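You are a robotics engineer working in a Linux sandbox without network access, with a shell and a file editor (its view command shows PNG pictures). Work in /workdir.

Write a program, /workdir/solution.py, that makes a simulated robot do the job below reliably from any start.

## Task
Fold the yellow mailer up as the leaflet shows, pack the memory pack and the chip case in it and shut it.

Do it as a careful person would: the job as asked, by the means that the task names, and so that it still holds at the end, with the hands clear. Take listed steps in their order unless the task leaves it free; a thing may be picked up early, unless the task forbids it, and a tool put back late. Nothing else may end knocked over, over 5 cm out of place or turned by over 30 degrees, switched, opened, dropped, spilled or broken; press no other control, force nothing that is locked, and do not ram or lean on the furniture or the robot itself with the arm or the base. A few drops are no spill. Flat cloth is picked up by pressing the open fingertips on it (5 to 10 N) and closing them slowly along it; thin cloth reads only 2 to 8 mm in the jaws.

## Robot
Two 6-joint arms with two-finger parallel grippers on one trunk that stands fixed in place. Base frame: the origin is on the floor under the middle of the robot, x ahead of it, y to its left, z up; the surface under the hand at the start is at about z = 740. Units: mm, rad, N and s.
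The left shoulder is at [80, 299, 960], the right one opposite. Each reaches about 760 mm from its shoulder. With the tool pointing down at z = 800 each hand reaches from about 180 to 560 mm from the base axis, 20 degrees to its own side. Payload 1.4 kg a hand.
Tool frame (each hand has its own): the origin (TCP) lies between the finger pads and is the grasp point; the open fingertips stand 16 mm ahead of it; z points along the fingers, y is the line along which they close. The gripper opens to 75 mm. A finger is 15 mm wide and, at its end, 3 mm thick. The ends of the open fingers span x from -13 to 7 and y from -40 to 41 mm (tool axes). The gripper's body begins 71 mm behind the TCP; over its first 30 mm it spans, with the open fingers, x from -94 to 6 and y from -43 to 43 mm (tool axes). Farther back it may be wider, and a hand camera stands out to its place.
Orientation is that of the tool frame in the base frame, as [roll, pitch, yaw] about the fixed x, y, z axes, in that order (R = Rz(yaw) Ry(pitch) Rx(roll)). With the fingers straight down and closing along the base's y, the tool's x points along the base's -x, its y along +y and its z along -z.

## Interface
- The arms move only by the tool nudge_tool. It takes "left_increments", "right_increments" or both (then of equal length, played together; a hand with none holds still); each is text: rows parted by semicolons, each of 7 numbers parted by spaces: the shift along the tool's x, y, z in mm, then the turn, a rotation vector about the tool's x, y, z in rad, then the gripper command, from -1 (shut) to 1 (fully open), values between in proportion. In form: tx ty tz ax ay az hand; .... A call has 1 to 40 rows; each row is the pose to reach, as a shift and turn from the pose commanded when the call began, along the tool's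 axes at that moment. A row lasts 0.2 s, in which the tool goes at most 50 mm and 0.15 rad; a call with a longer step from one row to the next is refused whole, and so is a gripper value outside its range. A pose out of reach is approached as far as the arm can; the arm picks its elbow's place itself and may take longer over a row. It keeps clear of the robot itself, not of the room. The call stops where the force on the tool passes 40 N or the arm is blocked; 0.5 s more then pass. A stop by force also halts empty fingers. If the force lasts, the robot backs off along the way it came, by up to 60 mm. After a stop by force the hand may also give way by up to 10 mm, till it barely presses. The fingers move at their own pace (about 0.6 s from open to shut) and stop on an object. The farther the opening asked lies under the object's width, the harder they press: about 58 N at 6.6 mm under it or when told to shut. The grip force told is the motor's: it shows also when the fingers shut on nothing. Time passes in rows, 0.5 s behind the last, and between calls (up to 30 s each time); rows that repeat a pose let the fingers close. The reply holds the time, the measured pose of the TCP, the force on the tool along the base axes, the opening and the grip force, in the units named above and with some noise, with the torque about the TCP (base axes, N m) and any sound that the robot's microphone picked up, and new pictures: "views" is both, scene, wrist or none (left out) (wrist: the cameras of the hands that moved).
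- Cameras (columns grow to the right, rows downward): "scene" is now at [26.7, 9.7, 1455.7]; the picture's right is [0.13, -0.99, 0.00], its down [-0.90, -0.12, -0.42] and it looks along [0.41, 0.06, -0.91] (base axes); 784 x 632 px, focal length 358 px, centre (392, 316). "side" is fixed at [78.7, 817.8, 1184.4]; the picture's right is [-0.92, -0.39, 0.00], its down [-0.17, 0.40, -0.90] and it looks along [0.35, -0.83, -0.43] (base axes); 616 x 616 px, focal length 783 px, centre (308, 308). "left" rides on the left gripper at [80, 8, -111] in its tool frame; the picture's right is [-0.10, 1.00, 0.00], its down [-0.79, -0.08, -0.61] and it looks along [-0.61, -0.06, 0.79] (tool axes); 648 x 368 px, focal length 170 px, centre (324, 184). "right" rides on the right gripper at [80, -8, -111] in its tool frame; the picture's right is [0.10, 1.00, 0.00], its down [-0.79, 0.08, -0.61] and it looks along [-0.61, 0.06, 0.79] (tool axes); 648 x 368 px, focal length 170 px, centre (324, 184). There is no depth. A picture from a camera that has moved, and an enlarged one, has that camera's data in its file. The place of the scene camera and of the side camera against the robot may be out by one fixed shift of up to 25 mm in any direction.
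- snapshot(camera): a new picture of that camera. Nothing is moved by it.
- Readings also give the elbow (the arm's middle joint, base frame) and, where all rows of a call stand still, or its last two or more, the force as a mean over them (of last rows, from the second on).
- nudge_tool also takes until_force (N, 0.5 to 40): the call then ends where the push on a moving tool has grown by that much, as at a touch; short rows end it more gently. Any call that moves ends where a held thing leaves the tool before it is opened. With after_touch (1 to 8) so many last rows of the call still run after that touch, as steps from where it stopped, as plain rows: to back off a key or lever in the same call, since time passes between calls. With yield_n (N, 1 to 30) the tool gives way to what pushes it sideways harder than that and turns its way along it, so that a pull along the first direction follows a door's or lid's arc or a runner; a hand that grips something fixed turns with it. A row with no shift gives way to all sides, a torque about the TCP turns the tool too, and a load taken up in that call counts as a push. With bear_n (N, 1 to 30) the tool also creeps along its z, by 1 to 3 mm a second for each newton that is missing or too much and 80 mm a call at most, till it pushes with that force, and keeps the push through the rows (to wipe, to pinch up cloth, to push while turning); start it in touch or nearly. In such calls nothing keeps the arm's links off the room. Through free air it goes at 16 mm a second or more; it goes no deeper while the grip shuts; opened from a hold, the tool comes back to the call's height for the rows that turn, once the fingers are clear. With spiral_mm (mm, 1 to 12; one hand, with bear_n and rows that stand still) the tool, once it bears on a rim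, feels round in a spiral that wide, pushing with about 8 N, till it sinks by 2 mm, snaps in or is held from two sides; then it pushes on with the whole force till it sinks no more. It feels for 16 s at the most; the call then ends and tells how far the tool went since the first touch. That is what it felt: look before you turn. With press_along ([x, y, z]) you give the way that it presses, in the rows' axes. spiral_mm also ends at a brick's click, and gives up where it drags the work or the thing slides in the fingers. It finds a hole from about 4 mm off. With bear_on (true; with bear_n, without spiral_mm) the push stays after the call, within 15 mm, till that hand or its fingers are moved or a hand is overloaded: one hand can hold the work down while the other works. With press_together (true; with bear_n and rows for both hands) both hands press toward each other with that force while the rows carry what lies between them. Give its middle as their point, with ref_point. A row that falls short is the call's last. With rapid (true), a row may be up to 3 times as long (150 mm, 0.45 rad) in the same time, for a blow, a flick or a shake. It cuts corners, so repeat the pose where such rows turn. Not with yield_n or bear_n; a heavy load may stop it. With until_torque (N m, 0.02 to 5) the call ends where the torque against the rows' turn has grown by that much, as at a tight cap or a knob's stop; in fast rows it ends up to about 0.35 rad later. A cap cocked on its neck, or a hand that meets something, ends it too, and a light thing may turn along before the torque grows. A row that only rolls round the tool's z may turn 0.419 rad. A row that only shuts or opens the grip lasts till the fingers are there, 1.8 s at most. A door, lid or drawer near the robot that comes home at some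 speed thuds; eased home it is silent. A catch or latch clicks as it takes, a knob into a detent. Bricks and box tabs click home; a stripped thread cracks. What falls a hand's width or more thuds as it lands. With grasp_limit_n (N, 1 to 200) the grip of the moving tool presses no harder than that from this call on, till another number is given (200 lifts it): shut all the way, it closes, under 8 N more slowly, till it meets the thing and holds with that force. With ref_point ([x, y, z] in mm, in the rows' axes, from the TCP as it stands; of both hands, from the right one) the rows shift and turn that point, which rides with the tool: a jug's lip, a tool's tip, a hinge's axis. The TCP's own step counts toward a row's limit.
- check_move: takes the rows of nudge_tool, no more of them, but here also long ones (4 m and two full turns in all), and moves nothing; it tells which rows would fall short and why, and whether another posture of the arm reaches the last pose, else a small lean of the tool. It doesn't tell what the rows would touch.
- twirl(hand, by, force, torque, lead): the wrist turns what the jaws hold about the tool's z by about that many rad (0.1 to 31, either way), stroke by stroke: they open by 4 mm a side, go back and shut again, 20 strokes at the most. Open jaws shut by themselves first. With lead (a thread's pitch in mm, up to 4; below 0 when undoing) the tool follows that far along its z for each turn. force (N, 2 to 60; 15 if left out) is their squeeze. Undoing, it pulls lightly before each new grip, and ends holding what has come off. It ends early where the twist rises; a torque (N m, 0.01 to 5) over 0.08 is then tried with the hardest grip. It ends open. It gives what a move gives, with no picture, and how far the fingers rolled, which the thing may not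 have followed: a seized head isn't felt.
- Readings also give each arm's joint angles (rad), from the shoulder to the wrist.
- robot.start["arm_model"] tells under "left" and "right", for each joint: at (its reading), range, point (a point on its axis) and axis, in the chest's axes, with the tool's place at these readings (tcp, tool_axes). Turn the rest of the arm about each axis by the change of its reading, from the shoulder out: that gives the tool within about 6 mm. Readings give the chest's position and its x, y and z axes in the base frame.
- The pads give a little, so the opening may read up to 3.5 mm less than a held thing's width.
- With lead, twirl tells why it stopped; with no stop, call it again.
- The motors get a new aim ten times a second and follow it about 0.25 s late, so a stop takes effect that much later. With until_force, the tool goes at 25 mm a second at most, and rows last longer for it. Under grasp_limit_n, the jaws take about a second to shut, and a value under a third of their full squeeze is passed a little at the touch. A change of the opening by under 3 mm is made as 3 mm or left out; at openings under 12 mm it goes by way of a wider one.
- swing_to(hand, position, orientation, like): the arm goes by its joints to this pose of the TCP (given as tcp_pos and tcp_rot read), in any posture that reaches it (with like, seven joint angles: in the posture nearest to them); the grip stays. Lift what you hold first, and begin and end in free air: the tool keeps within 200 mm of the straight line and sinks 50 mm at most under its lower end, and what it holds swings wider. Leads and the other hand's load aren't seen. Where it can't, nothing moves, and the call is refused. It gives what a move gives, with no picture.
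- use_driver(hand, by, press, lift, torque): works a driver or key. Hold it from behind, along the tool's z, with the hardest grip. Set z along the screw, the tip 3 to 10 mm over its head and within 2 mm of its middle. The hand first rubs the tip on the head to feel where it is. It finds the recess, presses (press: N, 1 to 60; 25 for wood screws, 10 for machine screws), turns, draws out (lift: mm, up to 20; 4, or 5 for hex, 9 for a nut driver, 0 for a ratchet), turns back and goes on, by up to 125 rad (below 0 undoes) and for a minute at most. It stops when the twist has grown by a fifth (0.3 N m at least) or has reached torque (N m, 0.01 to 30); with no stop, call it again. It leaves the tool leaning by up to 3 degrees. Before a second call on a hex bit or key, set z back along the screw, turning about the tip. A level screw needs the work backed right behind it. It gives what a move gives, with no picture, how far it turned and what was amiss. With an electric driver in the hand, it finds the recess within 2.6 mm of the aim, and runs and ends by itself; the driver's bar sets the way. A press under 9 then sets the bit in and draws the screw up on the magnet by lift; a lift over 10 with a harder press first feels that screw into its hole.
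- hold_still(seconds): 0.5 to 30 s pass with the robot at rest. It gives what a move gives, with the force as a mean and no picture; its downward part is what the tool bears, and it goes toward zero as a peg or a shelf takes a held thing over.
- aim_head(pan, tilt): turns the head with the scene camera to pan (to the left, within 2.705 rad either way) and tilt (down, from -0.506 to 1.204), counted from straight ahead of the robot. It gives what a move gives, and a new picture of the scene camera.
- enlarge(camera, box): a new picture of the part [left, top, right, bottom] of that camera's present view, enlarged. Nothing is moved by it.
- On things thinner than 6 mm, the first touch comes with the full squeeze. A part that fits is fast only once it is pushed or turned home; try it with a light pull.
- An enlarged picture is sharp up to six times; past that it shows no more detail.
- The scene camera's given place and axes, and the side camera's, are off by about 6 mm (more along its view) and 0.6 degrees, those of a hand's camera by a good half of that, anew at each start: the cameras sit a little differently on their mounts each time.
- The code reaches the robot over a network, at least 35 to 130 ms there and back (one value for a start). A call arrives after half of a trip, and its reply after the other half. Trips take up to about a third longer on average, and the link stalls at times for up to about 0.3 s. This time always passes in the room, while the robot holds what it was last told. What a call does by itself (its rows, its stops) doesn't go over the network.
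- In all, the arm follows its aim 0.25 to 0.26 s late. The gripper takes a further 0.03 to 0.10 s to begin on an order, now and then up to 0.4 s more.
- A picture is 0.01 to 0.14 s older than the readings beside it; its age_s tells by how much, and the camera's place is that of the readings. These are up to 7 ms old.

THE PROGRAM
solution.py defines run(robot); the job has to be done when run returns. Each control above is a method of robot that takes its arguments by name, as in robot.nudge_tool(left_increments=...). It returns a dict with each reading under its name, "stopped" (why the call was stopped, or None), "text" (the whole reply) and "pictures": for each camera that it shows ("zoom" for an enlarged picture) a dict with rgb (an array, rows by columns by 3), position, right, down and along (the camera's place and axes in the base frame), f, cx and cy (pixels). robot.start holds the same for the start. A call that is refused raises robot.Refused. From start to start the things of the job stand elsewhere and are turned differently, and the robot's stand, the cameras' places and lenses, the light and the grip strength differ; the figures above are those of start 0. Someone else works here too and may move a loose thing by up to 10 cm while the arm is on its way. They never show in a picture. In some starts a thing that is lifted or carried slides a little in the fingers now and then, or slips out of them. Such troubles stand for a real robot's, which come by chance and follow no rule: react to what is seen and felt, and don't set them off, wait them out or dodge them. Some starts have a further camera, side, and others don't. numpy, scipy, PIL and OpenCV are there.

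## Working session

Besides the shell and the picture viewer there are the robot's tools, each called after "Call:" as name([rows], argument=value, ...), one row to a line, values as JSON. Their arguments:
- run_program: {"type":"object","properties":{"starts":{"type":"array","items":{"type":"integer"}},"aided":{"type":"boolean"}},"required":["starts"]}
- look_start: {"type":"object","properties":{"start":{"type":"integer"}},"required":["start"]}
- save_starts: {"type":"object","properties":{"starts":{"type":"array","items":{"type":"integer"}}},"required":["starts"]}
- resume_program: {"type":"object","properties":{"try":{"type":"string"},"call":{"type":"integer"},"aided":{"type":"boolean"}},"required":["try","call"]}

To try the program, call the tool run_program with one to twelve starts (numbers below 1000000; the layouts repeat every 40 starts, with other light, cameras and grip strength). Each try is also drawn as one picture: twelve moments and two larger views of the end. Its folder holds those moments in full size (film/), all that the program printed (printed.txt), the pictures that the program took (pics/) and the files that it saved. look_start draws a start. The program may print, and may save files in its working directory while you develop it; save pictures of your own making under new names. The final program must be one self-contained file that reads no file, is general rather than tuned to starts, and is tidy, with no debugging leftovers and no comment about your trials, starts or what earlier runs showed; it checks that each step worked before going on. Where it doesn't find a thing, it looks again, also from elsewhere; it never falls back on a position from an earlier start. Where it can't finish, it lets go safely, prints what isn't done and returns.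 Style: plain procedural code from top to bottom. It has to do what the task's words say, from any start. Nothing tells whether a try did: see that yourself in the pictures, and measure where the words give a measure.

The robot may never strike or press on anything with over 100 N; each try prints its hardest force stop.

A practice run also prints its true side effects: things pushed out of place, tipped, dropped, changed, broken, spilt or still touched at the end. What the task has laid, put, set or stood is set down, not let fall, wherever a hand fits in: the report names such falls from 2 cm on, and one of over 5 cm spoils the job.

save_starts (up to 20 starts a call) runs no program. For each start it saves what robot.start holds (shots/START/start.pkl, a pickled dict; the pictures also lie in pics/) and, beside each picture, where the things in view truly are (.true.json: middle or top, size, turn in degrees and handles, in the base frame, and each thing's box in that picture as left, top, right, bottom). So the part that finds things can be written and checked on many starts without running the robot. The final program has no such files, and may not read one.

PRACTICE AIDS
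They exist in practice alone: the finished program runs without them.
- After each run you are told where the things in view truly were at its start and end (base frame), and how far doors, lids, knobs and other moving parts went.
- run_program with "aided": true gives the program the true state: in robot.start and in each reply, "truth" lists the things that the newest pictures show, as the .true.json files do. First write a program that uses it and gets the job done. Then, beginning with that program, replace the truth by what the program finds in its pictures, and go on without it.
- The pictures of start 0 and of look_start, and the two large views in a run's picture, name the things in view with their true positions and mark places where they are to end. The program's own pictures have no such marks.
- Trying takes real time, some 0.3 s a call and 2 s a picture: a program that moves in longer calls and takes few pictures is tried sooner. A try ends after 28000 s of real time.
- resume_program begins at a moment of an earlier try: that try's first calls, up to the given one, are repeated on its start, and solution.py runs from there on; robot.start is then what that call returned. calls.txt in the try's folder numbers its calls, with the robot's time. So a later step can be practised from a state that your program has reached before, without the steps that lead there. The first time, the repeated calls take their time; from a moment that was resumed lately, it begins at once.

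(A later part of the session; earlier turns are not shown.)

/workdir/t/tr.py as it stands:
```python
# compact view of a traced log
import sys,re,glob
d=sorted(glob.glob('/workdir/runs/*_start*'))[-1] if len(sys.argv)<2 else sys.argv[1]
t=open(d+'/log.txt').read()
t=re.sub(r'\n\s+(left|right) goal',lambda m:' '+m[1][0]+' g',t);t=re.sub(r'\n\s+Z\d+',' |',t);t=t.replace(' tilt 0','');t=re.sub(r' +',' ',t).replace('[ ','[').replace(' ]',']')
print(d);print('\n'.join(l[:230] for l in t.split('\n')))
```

```bash
cd /workdir; for d in runs/123_start*; do echo $d; python3 t/tr.py $d | grep -E "^T|fold the tuck|shut the lid" | sed -E 's/lower_upright_lid:[0-9]+ r //; s/F \[[^]]*\] //; s/lfe.*//' | cut -c1-150 | head -15; done
```

```text
runs/123_start134
L484 1020s [fold the tuck flap] [383.9 2.7] -90.0 moved [-4.2 -1.5] 1.1 fr=89 ba=86 li=11 tu=34 
T487 g [145. 29. 193.2] is [143.2 30.9 192.6] gap 38.1 0.1 | [-0.4 -0.8] -0.1 tu=39
T489 g [15. 39. 193.2] is [13.9 42.3 192.9] gap 38.1 0.0 | [-0.4 -0.8] -0.1 tu=39
T491 g [15. 34. 179.1] is [16.5 38.9 179.5] gap 38.1 0.1 | [-0.4 -0.8] -0.1 li=6 tu=44
T493 g [15. 24.4 169.4] is [16.6 28. 171.9] gap 38.1 0.2 | [-0.4 -0.8] -0.1 tu=53
T495 g [15. 18.1 155.7] is [16.4 18.9 159.2] gap 38.4 0.6 | [-0.4 -0.8] -0.1 li=14 tu=75
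T497 g [15. 17.6 145.] is [16.6 16.5 144.8] gap 38.4 0.6 | [-0.4 -0.8] -0.1 li=17 tu=104
T499 g [15. 13.5 135.1] is [17.1 8.9 137.2] gap 30.6 2.1 | [-0.4 -0.8] -0.1 li=17 tu=114
T502 g [15. 5.8 131.1] is [16.8 7.4 135.5] gap 28.2 3.0 | [-0.4 -0.8] -0.1 li=19 tu=118
T504 g [15. -1.8 123.8] is [16.8 -3.7 125.1] gap 29.4 3.5 | [-0.4 -0.8] -0.1 li=29 tu=118
T506 g [15. -10.3 115.8] is [16. -6.1 120.4] gap 29.4 4.4 | [-0.4 -0.8] -0.1 li=31 tu=124
T508 g [15. -18.4 105.4] is [17.1 -29.9 93.5] gap 29.4 3.4 | [-0.4 -0.8] -0.1 li=60 tu=112
T510 g [15. -24.1 95.2] is [17.3 -34.2 86.8] gap 29.4 2.8 | [-0.4 -0.8] -0.1 li=65 tu=107
T512 g [15. -28. 85.7] is [18.3 -32.9 77.6] gap 28.8 0.1 | [0.6 5.9] 0.0 li=71 tu=103
T514 g [15. -30. 78.7] is [18.3 -31.5 74.6] gap 28.8 0.3 | [0.7 8.1] 0.8 li=73 tu=102
runs/123_start160
L507 1030s [fold the tuck flap] [380.5 2.6] -89.5 moved [-4.7 -2.3] 1.0 fr=88 ba=90 li=5 tu=36 
T510 g [145. 29. 193.2] is [145.6 27.8 192.6] gap 38.1 0.2 | [0.7 -0.6] 0.0 tu=40
T512 g [15. 39. 193.2] is [13.1 41.6 192.9] gap 38.1 0.2 | [0.7 -0.6] 0.0 tu=40
T514 g [15. 34. 179.1] is [16.5 36.8 181.4] gap 38.1 0.0 | [0.7 -0.6] 0.0 tu=46
T516 g [15. 24.4 169.4] is [16.4 25.6 169.7] gap 38.4 0.3 | [0.7 -0.6] 0.0 li=11 tu=59
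T518 g [15. 18.1 155.7] is [16.8 20.2 159.2] gap 38.4 0.5 | [0.7 -0.6] 0.0 li=13 tu=78
T520 g [15. 17.6 145.] is [16.6 19.8 141.8] gap 38.4 0.4 | [0.7 -0.6] 0.0 li=16 tu=113
T522 g [15. 13.5 135.1] is [16.4 16.3 135.4] gap 30.7 1.7 | [0.7 -0.6] 0.0 li=12 tu=124
T525 g [15. 5.8 131.1] is [16.2 12.9 132.9] gap 28.2 3.2 | [0.7 -1.6] 0.0 li=15 tu=128
T527 g [15. -1.8 123.8] is [16.2 1.8 125.6] gap 29.4 3.4 | [0.7 -2.3] -0.3 li=24 tu=127
T529 g [15. -10.3 115.8] is [16.8 -18.6 109.7] gap 29.4 3.9 | [0.7 -2.5] -0.2 li=44 tu=120
T531 g [15. -18.4 105.4] is [17.5 -27. 100.3] gap 29.4 3.7 | [1.2 -4.6] -0.2 li=52 tu=119
T533 g [15. -24.1 95.2] is [17.7 -31.9 89.5] gap 29.4 3.1 | [1.2 -4.6] -0.2 li=61 tu=119
T535 g [15. -28. 85.7] is [16.8 -33.5 80.9] gap 29.4 2.6 | [0.7 -2.3] -0.3 li=67 tu=118
T537 g [15. -30. 78.7] is [16.6 -32.7 76.3] gap 29.4 2.6 | [-0. 1.4] -0.7 li=70 tu=116
runs/123_start161
L466 988s [fold the tuck flap] [382.4 1.7] -90.3 moved [-2.2 -0.] -0.2 fr=88 ba=91 li=6 tu=21 
T469 g [145. 29. 193.2] is [144. 29.9 194.4] gap 38.2 0.0 | [-0.1 -1.9] 0.3 tu=42
T471 g [15. 39. 193.2] is [13.6 41.5 193.8] gap 38.2 0.2 | [-0.1 -1.9] 0.3 tu=42
T473 g [15. 34. 179.1] is [14.5 36.6 181.7] gap 38.2 0.1 | [-0.1 -1.9] 0.3 tu=49
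T475 g [15. 24.4 169.4] is [14.7 28. 170.9] gap 38.2 0.1 | [-0.1 -1.9] 0.3 tu=67
T477 g [15. 18.1 155.7] is [15.7 21.1 156.7] gap 38.2 0.4 | [-0.1 -1.9] 0.3 li=11 tu=88
T479 g [15. 17.6 145.] is [15.2 20. 143.] gap 38.2 0.2 | [-0.1 -1.9] 0.3 li=13 tu=112
T481 g [15. 13.5 135.1] is [15. 15.3 136.6] gap 30.5 1.9 | [-0.1 -1.9] 0.3 li=12 tu=122
T484 g [15. 5.8 131.1] is [14.6 13.3 135.] gap 28.0 2.9 | [0.2 -2.1] 0.1 li=14 tu=126
T486 g [15. -1.8 123.8] is [14.7 0.4 128.] gap 29.0 3.2 | [-0.1 -2.2] -0.1 li=24 tu=122
T488 g [15. -10.3 115.8] is [16.3 -24.2 108.] gap 28.9 3.5 | [0.2 -2.7] -0.2 li=49 tu=110
T490 g [15. -18.4 105.4] is [16.9 -29.6 97.2] gap 28.8 2.7 | [0.2 -2.7] -0.2 li=58 tu=110
T492 g [15. -24.1 95.2] is [19.4 -29.7 89.] gap 28.6 1.3 | [1.9 3.] 0.6 li=64 tu=105
T494 g [15. -28. 85.7] is [19.6 -29.7 81.4] gap 28.6 1.0 | [1.9 7.3] 1.7 li=68 tu=104
T496 g [15. -30. 78.7] is [19.2 -30.7 75.6] gap 28.6 0.6 | [1.9 8.3] 1.7 li=72 tu=103
runs/123_start162
L458 954s [fold the tuck flap] [379.7 -2.2] -91.3 moved [0.3 -2.7] -0.2 fr=88 ba=89 li=7 tu=33 
T461 g [145. 29. 193.2] is [143. 29.1 193.1] gap 38.0 0.0 | [0.1 -1.] -0.1 tu=39
T463 g [15. 39. 193.2] is [15. 39. 191.8] gap 38.0 0.2 | [0.1 -1.] -0.1 li=2 tu=40
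T465 g [15. 34. 179.1] is [14.7 36.4 180.5] gap 38.0 0.1 | [0.1 -1.] -0.1 tu=45
T467 g [15. 24.4 169.4] is [15.2 26.9 171.1] gap 38.0 0.5 | [0.1 -1.] -0.1 li=11 tu=55
T469 g [15. 18.1 155.7] is [15.7 20.4 160.4] gap 38.2 0.2 | [0.1 -1.] -0.1 li=13 tu=74
T471 g [15. 17.6 145.] is [15.7 18. 143.7] gap 38.2 0.4 | [0.1 -1.] -0.1 li=17 tu=107
T473 g [15. 13.5 135.1] is [15.4 12.6 138.2] gap 30.4 1.5 | [0.1 -1.] -0.1 li=14 tu=116
T476 g [15. 5.8 131.1] is [14.9 8.2 134.2] gap 28.9 3.8 | [0.1 -1.] -0.1 li=18 tu=120
T478 g [15. -1.8 123.8] is [15.1 -2.1 126.] gap 28.9 3.0 | [0.1 -1.] -0.1 li=28 tu=120
T480 g [15. -10.3 115.8] is [16.5 -20.5 109.1] gap 29.0 3.7 | [0.1 -1.2] 0.0 li=47 tu=113
T482 g [15. -18.4 105.4] is [16.7 -26.8 98.6] gap 28.9 2.7 | [0.1 -1.2] 0.0 li=56 tu=113
T484 g [15. -24.1 95.2] is [17.1 -29.1 91.3] gap 28.8 3.1 | [0.5 2.] 0.6 li=62 tu=108
T486 g [15. -28. 85.7] is [18.5 -29.3 82.3] gap 28.6 0.6 | [1.6 7.7] 0.9 li=68 tu=104
T488 g [15. -30. 78.7] is [18.1 -31.5 76.1] gap 28.6 1.7 | [1.6 7.8] 1.4 li=72 tu=103
runs/123_start163
L472 990s [fold the tuck flap] [382.1 0.7] -89.9 moved [-2.9 1.] 0.6 fr=89 ba=86 li=10 tu=36 
T475 g [145. 29. 193.2] is [143.8 28.2 192.1] gap 38.1 0.1 | [-0.2 -0.9] -0.1 tu=41
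T477 g [15. 39. 193.2] is [16.1 39. 192.7] gap 38.1 0.0 | [-0.2 -0.9] -0.1 li=2 tu=42
T479 g [15. 34. 179.1] is [16.3 35.8 182.2] gap 38.1 0.0 | [-0.2 -0.9] -0.1 li=5 tu=49
T481 g [15. 24.4 169.4] is [16.8 26.7 170.2] gap 38.1 1.0 | [-0.2 -0.9] -0.1 tu=62
T483 g [15. 18.1 155.7] is [16.6 18.7 156.3] gap 38.1 0.4 | [-0.2 -0.9] -0.1 li=13 tu=83
T485 g [15. 17.6 145.] is [16.6 19.5 142.] gap 38.1 0.1 | [-0.2 -0.9] -0.1 li=15 tu=111
T487 g [15. 13.5 135.1] is [15.6 15. 138.] gap 30.4 2.0 | [-0.2 -0.9] -0.1 li=13 tu=118
T490 g [15. 5.8 131.1] is [15.6 11.8 135.3] gap 27.9 3.0 | [-0.2 -0.9] -0.1 li=16 tu=121
T492 g [15. -1.8 123.8] is [15.7 -4.2 124.7] gap 28.6 3.5 | [-0.2 -1.6] -0.2 li=30 tu=118
T494 g [15. -10.3 115.8] is [16.4 -21.8 108.6] gap 28.6 3.6 | [-0.2 -1.6] -0.2 li=48 tu=110
T496 g [15. -18.4 105.4] is [16.8 -28.2 98.4] gap 28.6 2.1 | [-0.2 -1.6] -0.2 li=57 tu=109
T498 g [15. -24.1 95.2] is [18. -30.2 89.9] gap 28.4 1.0 | [0.4 1.5] 0.8 li=64 tu=105
T500 g [15. -28. 85.7] is [17.6 -31.2 81.6] gap 28.6 2.6 | [-0.4 3.4] 0.3 li=68 tu=107
T502 g [15. -30. 78.7] is [17.4 -28.9 76.2] gap 28.6 2.2 | [-0.6 9.] 0.6 li=72 tu=104
runs/123_start164
L489 1020s [fold the tuck flap] [380.5 2.4] -90.0 moved [-3.5 -0.5] 0.4 fr=88 ba=88 li=8 tu=34 
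T492 g [145. 29. 193.2] is [144.3 29.5 192.4] gap 37.5 0.1 | [0.2 -1.3] 0.3 tu=40
T494 g [15. 39. 193.2] is [15.6 40.1 192.7] gap 37.5 0.1 | [0.2 -1.3] 0.3 li=2 tu=40
T496 g [15. 34. 179.1] is [15.6 37.5 181.6] gap 37.5 0.0 | [0.2 -1.3] 0.3 li=5 tu=48
T498 g [15. 24.4 169.4] is [15.9 26.4 171.1] gap 37.5 0.1 | [0.2 -1.3] 0.3 tu=62
T500 g [15. 18.1 155.7] is [16.2 20.2 158.2] gap 37.7 0.6 | [0.2 -1.3] 0.3 li=11 tu=82
T502 g [15. 17.6 145.] is [16. 19. 142.4] gap 37.7 0.4 | [0.2 -1.3] 0.3 li=14 tu=109
T506 g [15. 13.5 135.1] is [16.1 17.8 137.3] gap 29.0 2.4 | [-0.6 -6.3] -0.4 tu=127
T509 g [15. 5.8 131.1] is [15.6 13.1 134.8] gap 29.0 2.5 | [-0.6 -6.3] -0.4 li=11 tu=127
T511 g [15. -1.8 123.8] is [15.5 3.2 128.1] gap 29.2 2.9 | [-0.6 -6.3] -0.4 li=20 tu=128
T513 g [15. -10.3 115.8] is [16.2 -22.6 109.5] gap 29.2 3.6 | [-0.6 -6.9] -0.2 li=45 tu=118
T515 g [15. -18.4 105.4] is [16.5 -29.1 99.1] gap 29.2 3.8 | [-0.6 -6.9] -0.2 li=54 tu=118
T517 g [15. -24.1 95.2] is [17.1 -31.9 88.7] gap 29.0 3.1 | [-0.6 -5.3] -0.4 li=62 tu=118
T519 g [15. -28. 85.7] is [17.4 -30.6 80.4] gap 29.0 2.3 | [0.1 1.1] -0.7 li=68 tu=116
T521 g [15. -30. 78.7] is [17.3 -31.6 74.8] gap 28.8 1.7 | [0.4 2.7] -0.4 li=72 tu=114
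runs/123_start179
L455 988s [fold the tuck flap] [384.7 5.3] -90.0 moved [-7. 0.1] 0.5 fr=88 ba=93 li=2 tu=22 
T458 g [145. 29. 193.2] is [144. 26.2 192.] gap 38.6 0.0 | [0.1 -1.8] 0.4 tu=41
T460 g [15. 39. 193.2] is [13.7 39.1 193.1] gap 38.6 0.1 | [0.1 -1.8] 0.4 tu=42
T462 g [15. 34. 179.1] is [14.9 35. 179.4] gap 38.6 0.0 | [0.1 -1.8] 0.4 li=6 tu=50
T464 g [15. 24.4 169.4] is [15.9 28.1 171.6] gap 38.6 0.5 | [0.1 -1.8] 0.4 li=9 tu=60
T466 g [15. 18.1 155.7] is [16.3 20.7 157.1] gap 38.6 0.7 | [0.1 -1.8] 0.4 li=12 tu=84
T468 g [15. 17.6 145.] is [16.5 20.1 144.1] gap 38.6 0.1 | [0.1 -1.8] 0.4 li=14 tu=108
T470 g [15. 13.5 135.1] is [15.8 15.6 136.4] gap 31.0 1.7 | [0.1 -1.8] 0.4 li=12 tu=122
T473 g [15. 5.8 131.1] is [15.8 12.1 134.2] gap 28.4 2.9 | [0.1 -2.2] 0.2 li=15 tu=125
T475 g [15. -1.8 123.8] is [15.5 -1.6 124.9] gap 28.4 3.3 | [0.1 -2.2] 0.2 li=28 tu=124
T477 g [15. -10.3 115.8] is [16.5 -19.9 109.2] gap 28.4 3.6 | [0.1 -2.2] 0.2 li=46 tu=118
T479 g [15. -18.4 105.4] is [16.8 -26.3 99.5] gap 28.4 3.3 | [0.1 -2.2] 0.2 li=55 tu=116
T481 g [15. -24.1 95.2] is [17.3 -31.3 88.9] gap 28.4 3.3 | [0.1 -2.2] 0.2 li=63 tu=115
T483 g [15. -28. 85.7] is [17.4 -32.6 80.9] gap 28.4 2.6 | [-0.7 0.7] 0.4 li=68 tu=113
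T485 g [15. -30. 78.7] is [16.9 -31.7 76.] gap 29.0 2.5 | [-0.9 5.2] 0.4 li=71 tu=108
runs/123_start180
L481 984s [fold the tuck flap] [388. 3.8] -90.0 moved [-4.7 3.8] 0.3 fr=88 ba=88 li=6 tu=38 
T484 g [145. 29. 193.2] is [144.1 28.3 192.7] gap 38.5 0.0 | [-0.8 -1.5] 0.2 tu=42
T486 g [15. 39. 193.2] is [16.8 37.7 191.5] gap 38.5 0.1 | [-0.8 -1.5] 0.2 li=2 tu=44
T488 g [15. 34. 179.1] is [16.2 39. 179.8] gap 38.5 0.0 | [-0.8 -1.5] 0.2 tu=50
T490 g [15. 24.4 169.4] is [16.3 26.3 169.3] gap 38.5 0.7 | [-0.8 -1.5] 0.2 li=9 tu=64
T492 g [15. 18.1 155.7] is [16.6 20.8 159.7] gap 38.6 0.2 | [-0.8 -1.5] 0.2 li=12 tu=79
T494 g [15. 17.6 145.] is [16.2 19.7 149.] gap 38.6 0.2 | [-0.8 -1.5] 0.2 li=13 tu=99
T496 g [15. 13.5 135.1] is [16.6 11.7 138.6] gap 30.8 1.0 | [-0.8 -1.5] 0.2 li=15 tu=114
T499 g [15. 5.8 131.1] is [16.4 7.9 135.3] gap 28.3 2.7 | [-0.8 -1.5] 0.2 li=18 tu=118
T501 g [15. -1.8 123.8] is [16.4 -4.1 124.4] gap 29.5 2.7 | [-0.8 -1.5] 0.2 li=30 tu=118
T503 g [15. -10.3 115.8] is [16.7 -19.6 109.6] gap 29.6 3.7 | [-0.8 -1.5] 0.2 li=46 tu=112
T505 g [15. -18.4 105.4] is [16.5 -26.7 98.4] gap 29.6 3.7 | [-0.8 -1.5] 0.2 li=56 tu=112
T507 g [15. -24.1 95.2] is [16.6 -29.1 90.2] gap 29.5 3.3 | [-0.8 0.8] 0.7 li=62 tu=110
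T509 g [15. -28. 85.7] is [16.6 -29.8 82.1] gap 29.4 2.1 | [-1.1 5.6] 0.6 li=68 tu=105
T511 g [15. -30. 78.7] is [16.5 -30.8 76.9] gap 29.2 1.0 | [-1.1 6.9] 0.5 li=71 tu=103
runs/123_start186
L504 1064s [fold the tuck flap] [380.5 1.1] -89.8 moved [-3. -0.5] 0.5 fr=88 ba=88 li=8 tu=34 
T507 g [145. 29. 193.2] is [143.1 28.5 192.4] gap 38.1 0.1 | [0.7 -1.3] -0.1 tu=40
T509 g [15. 39. 193.2] is [15.8 38.3 192.4] gap 38.1 0.1 | [0.7 -1.3] -0.1 li=2 tu=41
T511 g [15. 34. 179.1] is [15.5 36.9 181.7] gap 38.1 0.0 | [0.7 -1.3] -0.1 li=5 tu=48
T513 g [15. 24.4 169.4] is [16.1 27.2 171.] gap 38.1 0.1 | [0.7 -1.3] -0.1 li=10 tu=56
T515 g [15. 18.1 155.7] is [16.3 20. 158.9] gap 38.1 0.6 | [0.7 -1.3] -0.1 li=13 tu=78
T517 g [15. 17.6 145.] is [16.6 18.6 142.4] gap 38.2 0.5 | [0.7 -1.3] -0.1 li=16 tu=110
T519 g [15. 13.5 135.1] is [16.3 14.4 135.8] gap 30.4 2.2 | [0.7 -1.3] -0.1 li=13 tu=122
T522 g [15. 5.8 131.1] is [16. 12. 133.9] gap 28.2 3.2 | [0.7 -2.] -0.2 li=15 tu=125
T524 g [15. -1.8 123.8] is [16.1 -0. 125.5] gap 29.6 3.8 | [0.4 -2.9] -0.4 li=25 tu=124
T526 g [15. -10.3 115.8] is [16.9 -20.7 108.9] gap 29.6 3.2 | [0.4 -2.9] -0.4 li=46 tu=116
T528 g [15. -18.4 105.4] is [17.2 -27.1 99.2] gap 29.4 3.1 | [0.4 -2.9] -0.4 li=54 tu=115
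T530 g [15. -24.1 95.2] is [17.4 -31.7 88.8] gap 29.4 3.4 | [0.4 -2.9] -0.4 li=62 tu=114
T532 g [15. -28. 85.7] is [16.8 -31.1 81.1] gap 29.2 2.2 | [-0.2 2.1] -1.1 li=68 tu=112
T534 g [15. -30. 78.7] is [16.4 -32.1 75.7] gap 29.2 2.4 | [-0.2 4.7] -1.3 li=71 tu=109
runs/123_start195
L520 1097s [fold the tuck flap] [383. -1.] -91.5 moved [-1.9 -0.] -0.1 fr=88 ba=91 li=2 tu=39 
T523 g [145. 29. 193.2] is [143.9 28.8 193.1] gap 38.2 0.0 | [0.5 -0.7] -0.2 
T525 g [15. 39. 193.2] is [16.3 38.9 192.7] gap 38.2 0.1 | [0.5 -0.7] -0.2 tu=41
T527 g [15. 34. 179.1] is [16.1 37.4 181.4] gap 38.2 0.1 | [0.5 -0.7] -0.2 li=5 tu=48
T529 g [15. 24.4 169.4] is [15.7 27. 170.4] gap 38.2 0.3 | [0.5 -0.7] -0.2 li=9 tu=62
T531 g [15. 18.1 155.7] is [16. 19.8 157.4] gap 38.4 0.8 | [0.5 -0.7] -0.2 li=13 tu=82
T533 g [15. 17.6 145.] is [15.9 19.8 149.3] gap 38.4 0.3 | [0.5 -0.7] -0.2 li=14 tu=100
T535 g [15. 13.5 135.1] is [16.5 8.8 137.9] gap 30.4 0.5 | [0.5 -0.7] -0.2 li=20 tu=112
T538 g [15. 5.8 131.1] is [16.2 2.2 131.3] gap 28.6 3.1 | [0.5 -0.7] -0.2 li=24 tu=116
T540 g [15. -1.8 123.8] is [16.2 -2.6 128.] gap 28.7 4.1 | [0.5 -0.7] -0.2 li=28 tu=115
T542 g [15. -10.3 115.8] is [17.3 -22.5 108.5] gap 28.6 3.7 | [0.5 -0.7] -0.2 li=50 tu=105
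T544 g [15. -18.4 105.4] is [15.9 -23.8 99.] gap 28.4 2.4 | [-0.2 6.1] -0.9 li=58 tu=102
T546 g [15. -24.1 95.2] is [16.1 -26.4 91.3] gap 30.9 0.7 | [0.7 11.6] 0.4 li=63 tu=90
T549 g [15. -28. 85.7] is [15.6 -29.7 83.9] gap 31.1 0.0 | [0.3 14.6] 0.4 li=68 tu=84
T551 g [15. -30. 78.7] is [16.2 -30. 77.6] gap 31.1 0.1 | [0. 16.6] 1.1 li=73 tu=81
runs/123_start198
L484 1040s [fold the tuck flap] [382.8 -2.2] -90.4 moved [0.5 -1.2] -0.1 fr=89 ba=89 li=6 tu=28 
T487 g [145. 29. 193.2] is [145.5 30.9 194.1] gap 38.4 0.1 | [0.2 -1.2] 0.2 tu=40
T489 g [15. 39. 193.2] is [18.6 40.6 193.] gap 38.2 0.0 | [0.2 -1.2] 0.2 li=2 tu=41
T491 g [15. 34. 179.1] is [18. 36.1 180.2] gap 38.2 0.0 | [0.2 -1.2] 0.2 tu=49
T493 g [15. 24.4 169.4] is [17.3 26.3 170.3] gap 38.4 0.4 | [0.2 -1.2] 0.2 li=10 tu=61
T495 g [15. 18.1 155.7] is [17.4 19.5 155.6] gap 38.4 0.6 | [0.2 -1.2] 0.2 li=13 tu=84
T497 g [15. 17.6 145.] is [17.3 20. 143.8] gap 38.4 0.9 | [0.2 -1.2] 0.2 li=14 tu=107
T499 g [15. 13.5 135.1] is [17.8 16.2 135.4] gap 30.8 1.6 | [0.2 -1.2] 0.2 li=13 tu=122
T502 g [15. 5.8 131.1] is [17.5 13.6 134.] gap 28.4 3.6 | [0.2 -1.8] -0.1 li=15 tu=125
T504 g [15. -1.8 123.8] is [17.4 -3.9 123.9] gap 28.4 3.5 | [-0. -1.9] 0.1 li=30 tu=120
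T506 g [15. -10.3 115.8] is [17.7 -20.9 108.2] gap 28.4 3.3 | [-0. -1.8] -0.1 li=48 tu=114
T508 g [15. -18.4 105.4] is [17.7 -27.3 98.6] gap 28.4 3.1 | [-0. -1.8] -0.1 li=56 tu=112
T510 g [15. -24.1 95.2] is [17.5 -31.9 88.5] gap 28.4 2.5 | [-0.3 0.1] -0.6 li=63 tu=110
T512 g [15. -28. 85.7] is [16.1 -29.8 83.2] gap 28.8 2.5 | [-1.6 6.1] -0.6 li=67 tu=107
T514 g [15. -30. 78.7] is [15.6 -30.3 77.2] gap 28.8 2.0 | [-2.4 8.7] -0.7 li=71 tu=104
runs/123_start199
L476 985s [fold the tuck flap] [383.9 1.7] -90.6 moved [-1.6 -0.8] 0.6 fr=88 ba=90 li=5 tu=36 
T479 g [145. 29. 193.2] is [145.1 27.4 192.] gap 38.0 0.1 | [-0.1 -1.3] -0.1 tu=40
T481 g [15. 39. 193.2] is [15.2 36.7 196.5] gap 38.0 0.0 | [-10.7 6.8] 1.6 tu=48
T483 g [15. 34. 179.1] is [16.3 27.8 181.6] gap 38.2 1.0 | [-10.7 7.4] 1.4 tu=67
T485 g [15. 24.4 169.4] is [16.7 24.4 164.7] gap 38.2 0.4 | [-10.7 7.4] 1.4 li=2 tu=85
T487 g [15. 18.1 155.7] is [15.8 29.9 161.3] gap 38.0 0.1 | [-10.7 7.4] 1.4 tilt 2 li=2 tu=93
T489 g [15. 17.6 145.] is [14.8 40.1 157.6] gap 38.2 0.6 | [-11. 7.8] 1.6 tilt 6 li=2 tu=100
T491 g [15. 13.5 135.1] is [15.3 35.5 158.5] gap 30.1 1.0 | [-11. 7.4] 1.4 tilt 3 li=2 tu=98
T494 g [15. 5.8 131.1] is [15.2 22.3 157.1] gap 30.1 0.0 | [-11.2 7.4] 1.9 tu=98
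T496 g [15. -1.8 123.8] is [21.5 -18. 112.1] gap 30.0 0.0 | [-11. 8.1] 1.5 tilt 4 tu=91
T498 g [15. -10.3 115.8] is [23.8 -24.8 91.3] gap 30.1 0.0 | [-11. 7.8] 1.6 tu=61
T500 g [15. -18.4 105.4] is [18.5 -26.1 96.] gap 30.1 0.0 | [-11. 7.8] 1.6 tu=61
T502 g [15. -24.1 95.2] is [16. -28.2 91.] gap 30.1 0.0 | [-11. 7.8] 1.6 tu=61
T504 g [15. -28. 85.7] is [16.2 -31.2 82.6] gap 30.1 0.0 | [-11. 7.8] 1.6 tu=61
T506 g [15. -30. 78.7] is [14.1 -30.6 77.8] gap 30.1 0.0 | [-11. 7.8] 1.6 tu=61
```

```bash
cd /workdir; sed -n 88,98p runs/123_start195/calls.txt | cut -c1-330; grep -n "40 N" runs/12[0-3]_start*/log.txt runs/118_start*/log.txt | cut -c1-150
```

```text
88 123.5 s swing_to
89 124.3 s swing_to
90 129.4 s nudge_tool
91 130.9 s nudge_tool
92 133.4 s nudge_tool
93 136.0 s nudge_tool
94 137.0 s nudge_tool
95 138.1 s nudge_tool
96 142.5 s nudge_tool
97 144.5 s nudge_tool
98 146.2 s nudge_tool
runs/123_start186/log.txt:11:   call 59 ['drag'] ['stopped in row 5 (left hand): the force on the tool passed its limit at 40 N (the readings are from
runs/123_start186/log.txt:12:While trying to slide the mailer to the middle: the arms were stopped (stopped in row 5 (left hand): the force on the too
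runs/123_start195/log.txt:19:   call 93 ['drag'] ['stopped in row 9 (right hand): the force on the tool passed its limit at 40 N (the readings are fro
runs/123_start195/log.txt:20:While trying to slide the mailer to the middle: the arms were stopped (stopped in row 9 (right hand): the force on the to
```

```bash
cd /workdir; cat t/dry.py; cat src/e_cal.py; cat /tmp/stroke.py; cat /tmp/c.py; cat t/build.sh
```

```text
# dry run of the whole job on the true layouts: reach, arm-arm, base and box clearances
import glob,inspect,json,pickle,sys
for f in sorted(glob.glob('/workdir/src/[a-z]_*.py')): exec(compile(open(f).read(),f.split('/')[-1],'exec'))
np.set_printoptions(precision=1,suppress=True,linewidth=200)
def hand_pts(hand,gapmm):
    s=1 if hand=='left' else -1;S=[]
    for sg in(1,-1):
        for z,x0,th in[(-1.5,-4,3),(-8,-10,3.5),(-16,-19,4.5),(-26,-28,5.5),(-36,-37,8),(-46,-47,12),(-56,-58,15),(-66,-88,18),(-75,-88,19)]:
            for x in np.linspace(x0,5.5-th/2,max(2,int((5-x0)/8)+1)): S.append((x,sg*(gapmm/2+th/2),z,th/2))
    for x in np.linspace(-78,-4,5):
        for y in(-33,-11,11,33): S.append((x,y,-97,12))
    S+=[(-44,0,-125,30),(-44,0,-150,30),(-85,0,-125,14),(88,8*s,-137,18)]+[(x,5*s,-145,7) for x in(0,20,40,60)]
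    return np.array(S,float)
def spheres(hand,q,g):
    a=arms[hand];T=np.eye(4);P=[];A=[]
    for ax,pt,an in zip(a['axes'],a['points'],q-a['at']):
        P.append(carry(T,pt));A.append(T[:3,:3]@ax);T=T@about(pt,ax,an)
    T=T@a['tcp']@TIP
    h=hand_pts(hand,g);S=[(*p,r) for p,r in zip(carry(T,h[:,:3]),h[:,3])]
    W=P[4]-A[4]*((P[4]-P[3])@A[4]);o=unit(P[4]-W)
    S+=[(*(W+o*55),33),(*(W+o*68),28),(*W,32),(*(W+T[:3,2]*30),30),(*P[3],38),(*((P[3]+W)/2),33)]
    S+=[(*(P[3]+(P[2]-P[3])*t+[0,0,35*t]),36) for t in np.linspace(.15,1,7)]
    return np.array(S)
def clr(a,b): return (np.linalg.norm(a[:,None,:3]-b[None,:,:3],axis=2)-a[:,None,3]-b[None,:,3]).min()
def base_clear(s): d=np.maximum(np.c_[s[:,0]-153,s[:,2]-837,795-s[:,2]],0);return (np.linalg.norm(d,axis=1)-s[:,3]).min()
def box_clear(S,folds):
    P=carry(inverse(world['box']),S[:,:3]);out={}
    for name,M in panel_poses(folds).items():
        p=carry(inverse(M),P);poly=np.array(PANELS[name][3],np.float32);near=np.abs(p[:,2])-S[:,3]<14
        if near.any():
            d=np.array([max(0,-cv2.pointPolygonTest(poly,(float(a),float(b)),True)) for a,b in p[near,:2]]);out[name]=(np.hypot(d,p[near,2])-S[near,3]-1.4).min()
    out['table']=(S[:,2]-740-S[:,3]).min();return out
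TIME=[0];OPT=dict(box=True,all=False,wall=-470)
def play(paths,repeats=1,**o):
    count=max(len(p) for p in paths.values());worst=[999,999,9,9];ymin=0;near={};st=[x.function for x in inspect.stack()[:9]]
    f=[x for x in inspect.stack() if x.function not in('play','move','pin','swing','grip','go','follow','rest','approach','leave','pin_flap')][0]
    free=OPT['all'] or any(k in st for k in('swing','leave','approach'))
    for i in range(count):
        for h,p in paths.items():
            a=arms[h];q,push,jw=p[min(i,len(p)-1)];T,J=joint_chain(a,q+a['offsets'])
            a.update(goal=q,q=q,push=push,jaws=jw,gap=max(jw,GAP[0]),command=q+J.T@np.r_[push[:3],push[3:]+np.cross(T[:3,:3]@TIP[:3,3],push[:3])]/STIFFNESS)
            a['Sc']=spheres(h,a['command'],jw);a['S']=spheres(h,q,jw);c=a['command']
            ymin=min(ymin,(a['S'][:,1]-a['S'][:,3]).min())
            worst[1]=min(worst[1],base_clear(a['Sc']));worst[2]=min(worst[2],c[2]);m=np.minimum(c-a['range'][:,0],a['range'][:,1]-c);JW[0]=m.argmin() if m.min()<worst[3] else JW[0];worst[3]=min(worst[3],m.min())
            if OPT['box'] and free and('swing' in st or OPT['all'] or('leave' in st and i>=count/2)or('approach' in st and i<count/2)):
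                for k,d in box_clear(a['S'],world['folds']).items():
                    if d<(12 if 'swing' in st else 4): near[k]=int(min(near.get(k,99),d))
        if all('S' in a for a in arms.values()): worst[0]=min(worst[0],clr(arms['left']['Sc'],arms['right']['Sc']),clr(arms['left']['S'],arms['right']['S'])+8)
    tag='%s:%d %s %s'%(f.function,f.lineno,'/'.join(x for x in st if x in('swing','leave','approach','rest')),'+'.join(h[0] for h in paths))
    if worst[0]<42 or worst[1]<22 or worst[2]<OPT.get('j3',.5) or worst[3]<OPT.get('lim',.06): print('  !',tag,'clr %d base %d j3 %.2f lim %.2f'%tuple(worst),'j%d'%(JW[0]+1))
    if near: print('  near',tag,near)
    if ymin<OPT['wall']: print('  wall',tag,int(ymin))
    TIME[0]+=(count+repeats)*.2+.7
GAP=[2.5];JW=[0]
def _no(*a,**k): pass
look=renew_commands=settle=centre_world=fit_arm=_no
def sight_blank(h): arms[h]['sightings'].append(0)
def wait(s): TIME[0]+=s
def check_hold(n): pass
class Fake: Refused=Trouble
def after(fn,**k):
    "set folds once fn's work is over (when it starts to leave)"
    f=globals()[fn]
    def w(*a):
        global leave
        _l=leave
        def l(*b):
            for n,v in k.items():
                n=n.replace('_',' ')
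                for m in([n] if n in PANELS else [h+' '+n for h in(a[:1] or HANDS)]): world['folds'][m]=v
            _l(*b)
        leave=l
        try: f(*a)
        finally: leave=_l
    globals()[fn]=w
after('start_walls',front=49,back=40);after('overfold_back',back=84);after('overfold_front',front=82);after('fold_front_ear',front_ear=89);after('fold_back_ear',back_ear=89)
after('square_walls',front=87,back=87);after('roll_wall',outer=90,top=90,inner=90,front=89,back=89);after('fold_wing',wing=90);after('fold_tuck',tuck=40,lid=3);after('shut_lid',lid=90,tuck=90)
_pw=press_wall
def press_wall(h): _pw(h);world['clicks']+=1
_lf=lift_flaps
def lift_flaps():
    _lf()
    for h in HANDS: world['folds'].update({h+' outer':6,h+' top':9})
_drag=drag
def drag(target):
    g,c=plan_drag(target);_drag(target)
    print('  drag ->',world['box'][:2,3],'%.0f'%yaw_of(world['box']),{h:s[:2] for h,s in c.items()},'xmax %d'%carry(world['box'],BLANK_POINTS)[:,0].max())
WHERE={};PACKED=set()
def find_item(n,h=None): return WHERE[n]
def see_item_from(h,n,r): return WHERE[n]
_sd=set_down
def set_down(n,T):
    _sd(n,T)
    if abs(T[1,3])<100: PACKED.add(n)
    else: WHERE[n]=flat_pose(410,round(T[1,3]/10)*10,180,0);print('  parked',n,T[:2,3])
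def is_packed(n): return n in PACKED
def layout(s):
    sys.path.insert(0,'/workdir/dev');import vis0
    T={}
    for f in glob.glob(f'/workdir/shots/{s}/pics/*.true.json'):
        for t in json.load(open(f))['things']: T[t['name']]=t
    r=Fake();r.start=pickle.load(open(f'/workdir/shots/{s}/start.pkl','rb'));set_up_arms(r);PACKED.clear();TIME[0]=0
    world.update(box=vis0.truepose(list(T.values())),camera=np.eye(4),folds=dict.fromkeys(PANELS,0))
    for n in ITEMS: WHERE[n]=flat_pose(*T[n]['centre'][:2],T[n]['yaw'],0)
find_blank=_no
def withdraw(): raise SystemExit('withdraw')
if __name__=='__main__': exec(sys.argv[1])


# ---------------------------------------------------------------- calibration

VIEWS = [([120, -20, 130], 0, 0, -90), ([130, 20, 90], 25, 0, -30), ([120, -40, 80], 35, -70, -90),
         ([100, 60, 110], 20, -45, 0), ([150, -60, 70], 40, 0, -90), ([110, 110, 100], 30, -60, -120),
         ([150, 0, 60], 40, -70, 0), ([100, 0, 120], 15, 0, -140), ([100, 0, 70], 45, -30, -30)]
TOUCHES = [([120, 0, 1.4], 0, 0, -90), ([100, -20, 1.4], 30, -70, -90), ([110, 20, 1.4], 30, 0, -30)]


def fit_arm(arm):
    """Fit the arm's joint offsets, its base and its camera's mount to what it has seen and touched."""
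    spread = np.r_[[0.06] * 6, [20] * 3, [0.01] * 3, [4] * 3, [0.007] * 3]

    def model(y):
        x = y * spread
        return dict(offsets=x[:6], base=twist(x[6:12]), mount=arm["bracket"] @ twist(x[12:]))

    def misfit(y):
        trial = {**arm, **model(y)}
        seen = [difference(T, tip_at(trial, q) @ trial["mount"]) * [1, 1, 1, 200, 200, 200]
                for q, T in arm["sightings"]]
        felt = [2 * (tip_at(trial, q)[2, 3] - height) for q, height in arm["touches"]]
        return np.concatenate(seen + [felt, 0.6 * y])

    arm.update(model(least_squares(misfit, np.zeros(18), loss="soft_l1", f_scale=1.5).x))


def sight_blank(hand):
    """Measure the true pose of the hand's camera against the flat blank, and add it to the arm's calibration."""
    arm = arms[hand]
    picture = snapshot(hand)
    camera = tip(hand) @ arm["mount"]
    to_camera = None
    if arm["sightings"]:
        to_camera = fit_blank(picture, inverse(camera) @ world["box"], (14, 10, 6, 4, 3, 2))
    if to_camera is None:
        to_camera = fit_blank(picture, inverse(camera) @ search_blank(picture, camera))
    if to_camera is not None:
        arm["sightings"].append((arm["q"], world["box"] @ inverse(to_camera)))
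        fit_arm(arm)


def sight_from(views):
    """Calibrate both arms from these views of the blank, which has to lie still meanwhile."""
    for _ in range(3):
        box, counts = world["box"], {hand: len(arms[hand]["sightings"]) for hand in HANDS}
        frame = flat_pose(np.clip(box[0, 3], 370, 400), 0.5 * box[1, 3], -90)
        for point, *lean in views:
            swing({hand: stance(hand, point, leaning(*lean), frame=frame) for hand in HANDS})
            wait(0.5)
            for hand in HANDS:
                sight_blank(hand)
        rest(*HANDS)
        look()
        if not close(box, world["box"], 2.5, 1):
            for hand, arm in arms.items():
                del arm["sightings"][counts[hand]:]
                fit_arm(arm)
        elif all(len(arms[hand]["sightings"]) > counts[hand] + len(views) / 2 for hand in HANDS):
            return
    raise Trouble("the hand cameras do not make out the mailer")


def centre_world():
    """Shift all that is known so that it agrees with the arms' readings, which tell where the robot stands."""
    errors = [(joint_chain(arm, q)[0] @ TIP - tip_at(arm, q))[:2, 3]
              for arm in arms.values() for q, _ in arm["sightings"]]
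    shift = pose([*np.mean(errors, 0), 0])
    world.update(box=shift @ world["box"], camera=shift @ world["camera"])
    for arm in arms.values():
        arm["sightings"] = [(q, shift @ T) for q, T in arm["sightings"]]
        fit_arm(arm)


def touch_blank():
    """Calibrate the height of the fingertips by touching the blank."""
    for point, *lean in TOUCHES:
        down = {hand: stance(hand, point, leaning(*lean), -4 * UP, frame=WORK) for hand in HANDS}
        swing({hand: moved(hand, down[hand], (0, 0, 50))[0] for hand in HANDS})
        move({hand: moved(hand, down[hand], (0, 0, 12)) for hand in HANDS})
        move({hand: moved(hand, down[hand], (0, 0, 0)) + [down[hand]] for hand in HANDS}, 30)
        for hand, arm in arms.items():
            lowest_corner = np.abs(tip(hand)[2, :2]) @ [4, 2.5]
            arm["touches"].append((arm["q"], TABLE_Z + CARD + lowest_corner - 0.2))
        move({hand: moved(hand, down[hand], (0, 0, 0), (0, 0, 50)) for hand in HANDS})
    rest(*HANDS)
    for arm in arms.values():
        fit_arm(arm)
def TOP(hand):
    zoom_on(inverse(world['camera'])@world['box'],np.array([87*SIDE[hand],0,50])+70*np.vstack([np.eye(3),-np.eye(3)]),0)
    T=world['robot'].truth
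    return ' '.join('%s=%s'%(k[0],T.get(hand+' '+k,{}).get('now')) for k in('outer wall','wall top','inner wall'))
def RD(hand):
    m=world['robot'].move;p=(inverse(world['box'])@tip(hand))[:3,3]
    return 'u%.1f v%.1f z%.1f Fz%.0f gap%.1f N%.0f'%(abs(p[0]),p[1],p[2],m[hand+'_contact_force'][2],m[hand+'_finger_gap'],m[hand+'_finger_force'])
def stroke_wall(hand):
    def astride(height, jaws, down=0):
        return stance(hand, [87.4, -5, height], leaning(31, -90, -90), -down * UP, jaws)
    clicks = world["clicks"]
    for k,(ask,down,hold) in enumerate(CFG['strokes'](hand)):
        go(hand, [astride(20, arms[hand]["jaws"] - 4)], 50)
        if ask>0: grip(hand,ask+3.5);grip(hand, ask)
        else: grip(hand,10.5);grip(hand,0,force=-ask);ask=0
        a=RD(hand)+' '+(TOP(hand) if CFG.get('tops') else '')
        go(hand, [astride(17, ask, down/2)]+[astride(10, ask, down)]*(1+hold), 20)
        b=RD(hand)
        go(hand,[astride(9, ask)], 20)
        print('S',hand,k,(ask,down,hold),'|',a,'|',b,'|',TOP(hand),'CLICK' if world["clicks"] > clicks else '')
        if world["clicks"] > clicks:
            break
        grip(hand, 20)
CFG.update(strokes=lambda h:[(a,12,4) for a in 3*(7.5, 8,7)],trace=['lower_upright_lid'],zoom=((0,0,80),130),only=['lid','tuck'])
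#!/bin/bash
# build.sh [extra files]: src parts (+ dev hook etc.) -> solution.py
cd /workdir; cat src/[a-z]_*.py "$@" > solution.py; python3 -m py_compile solution.py
```

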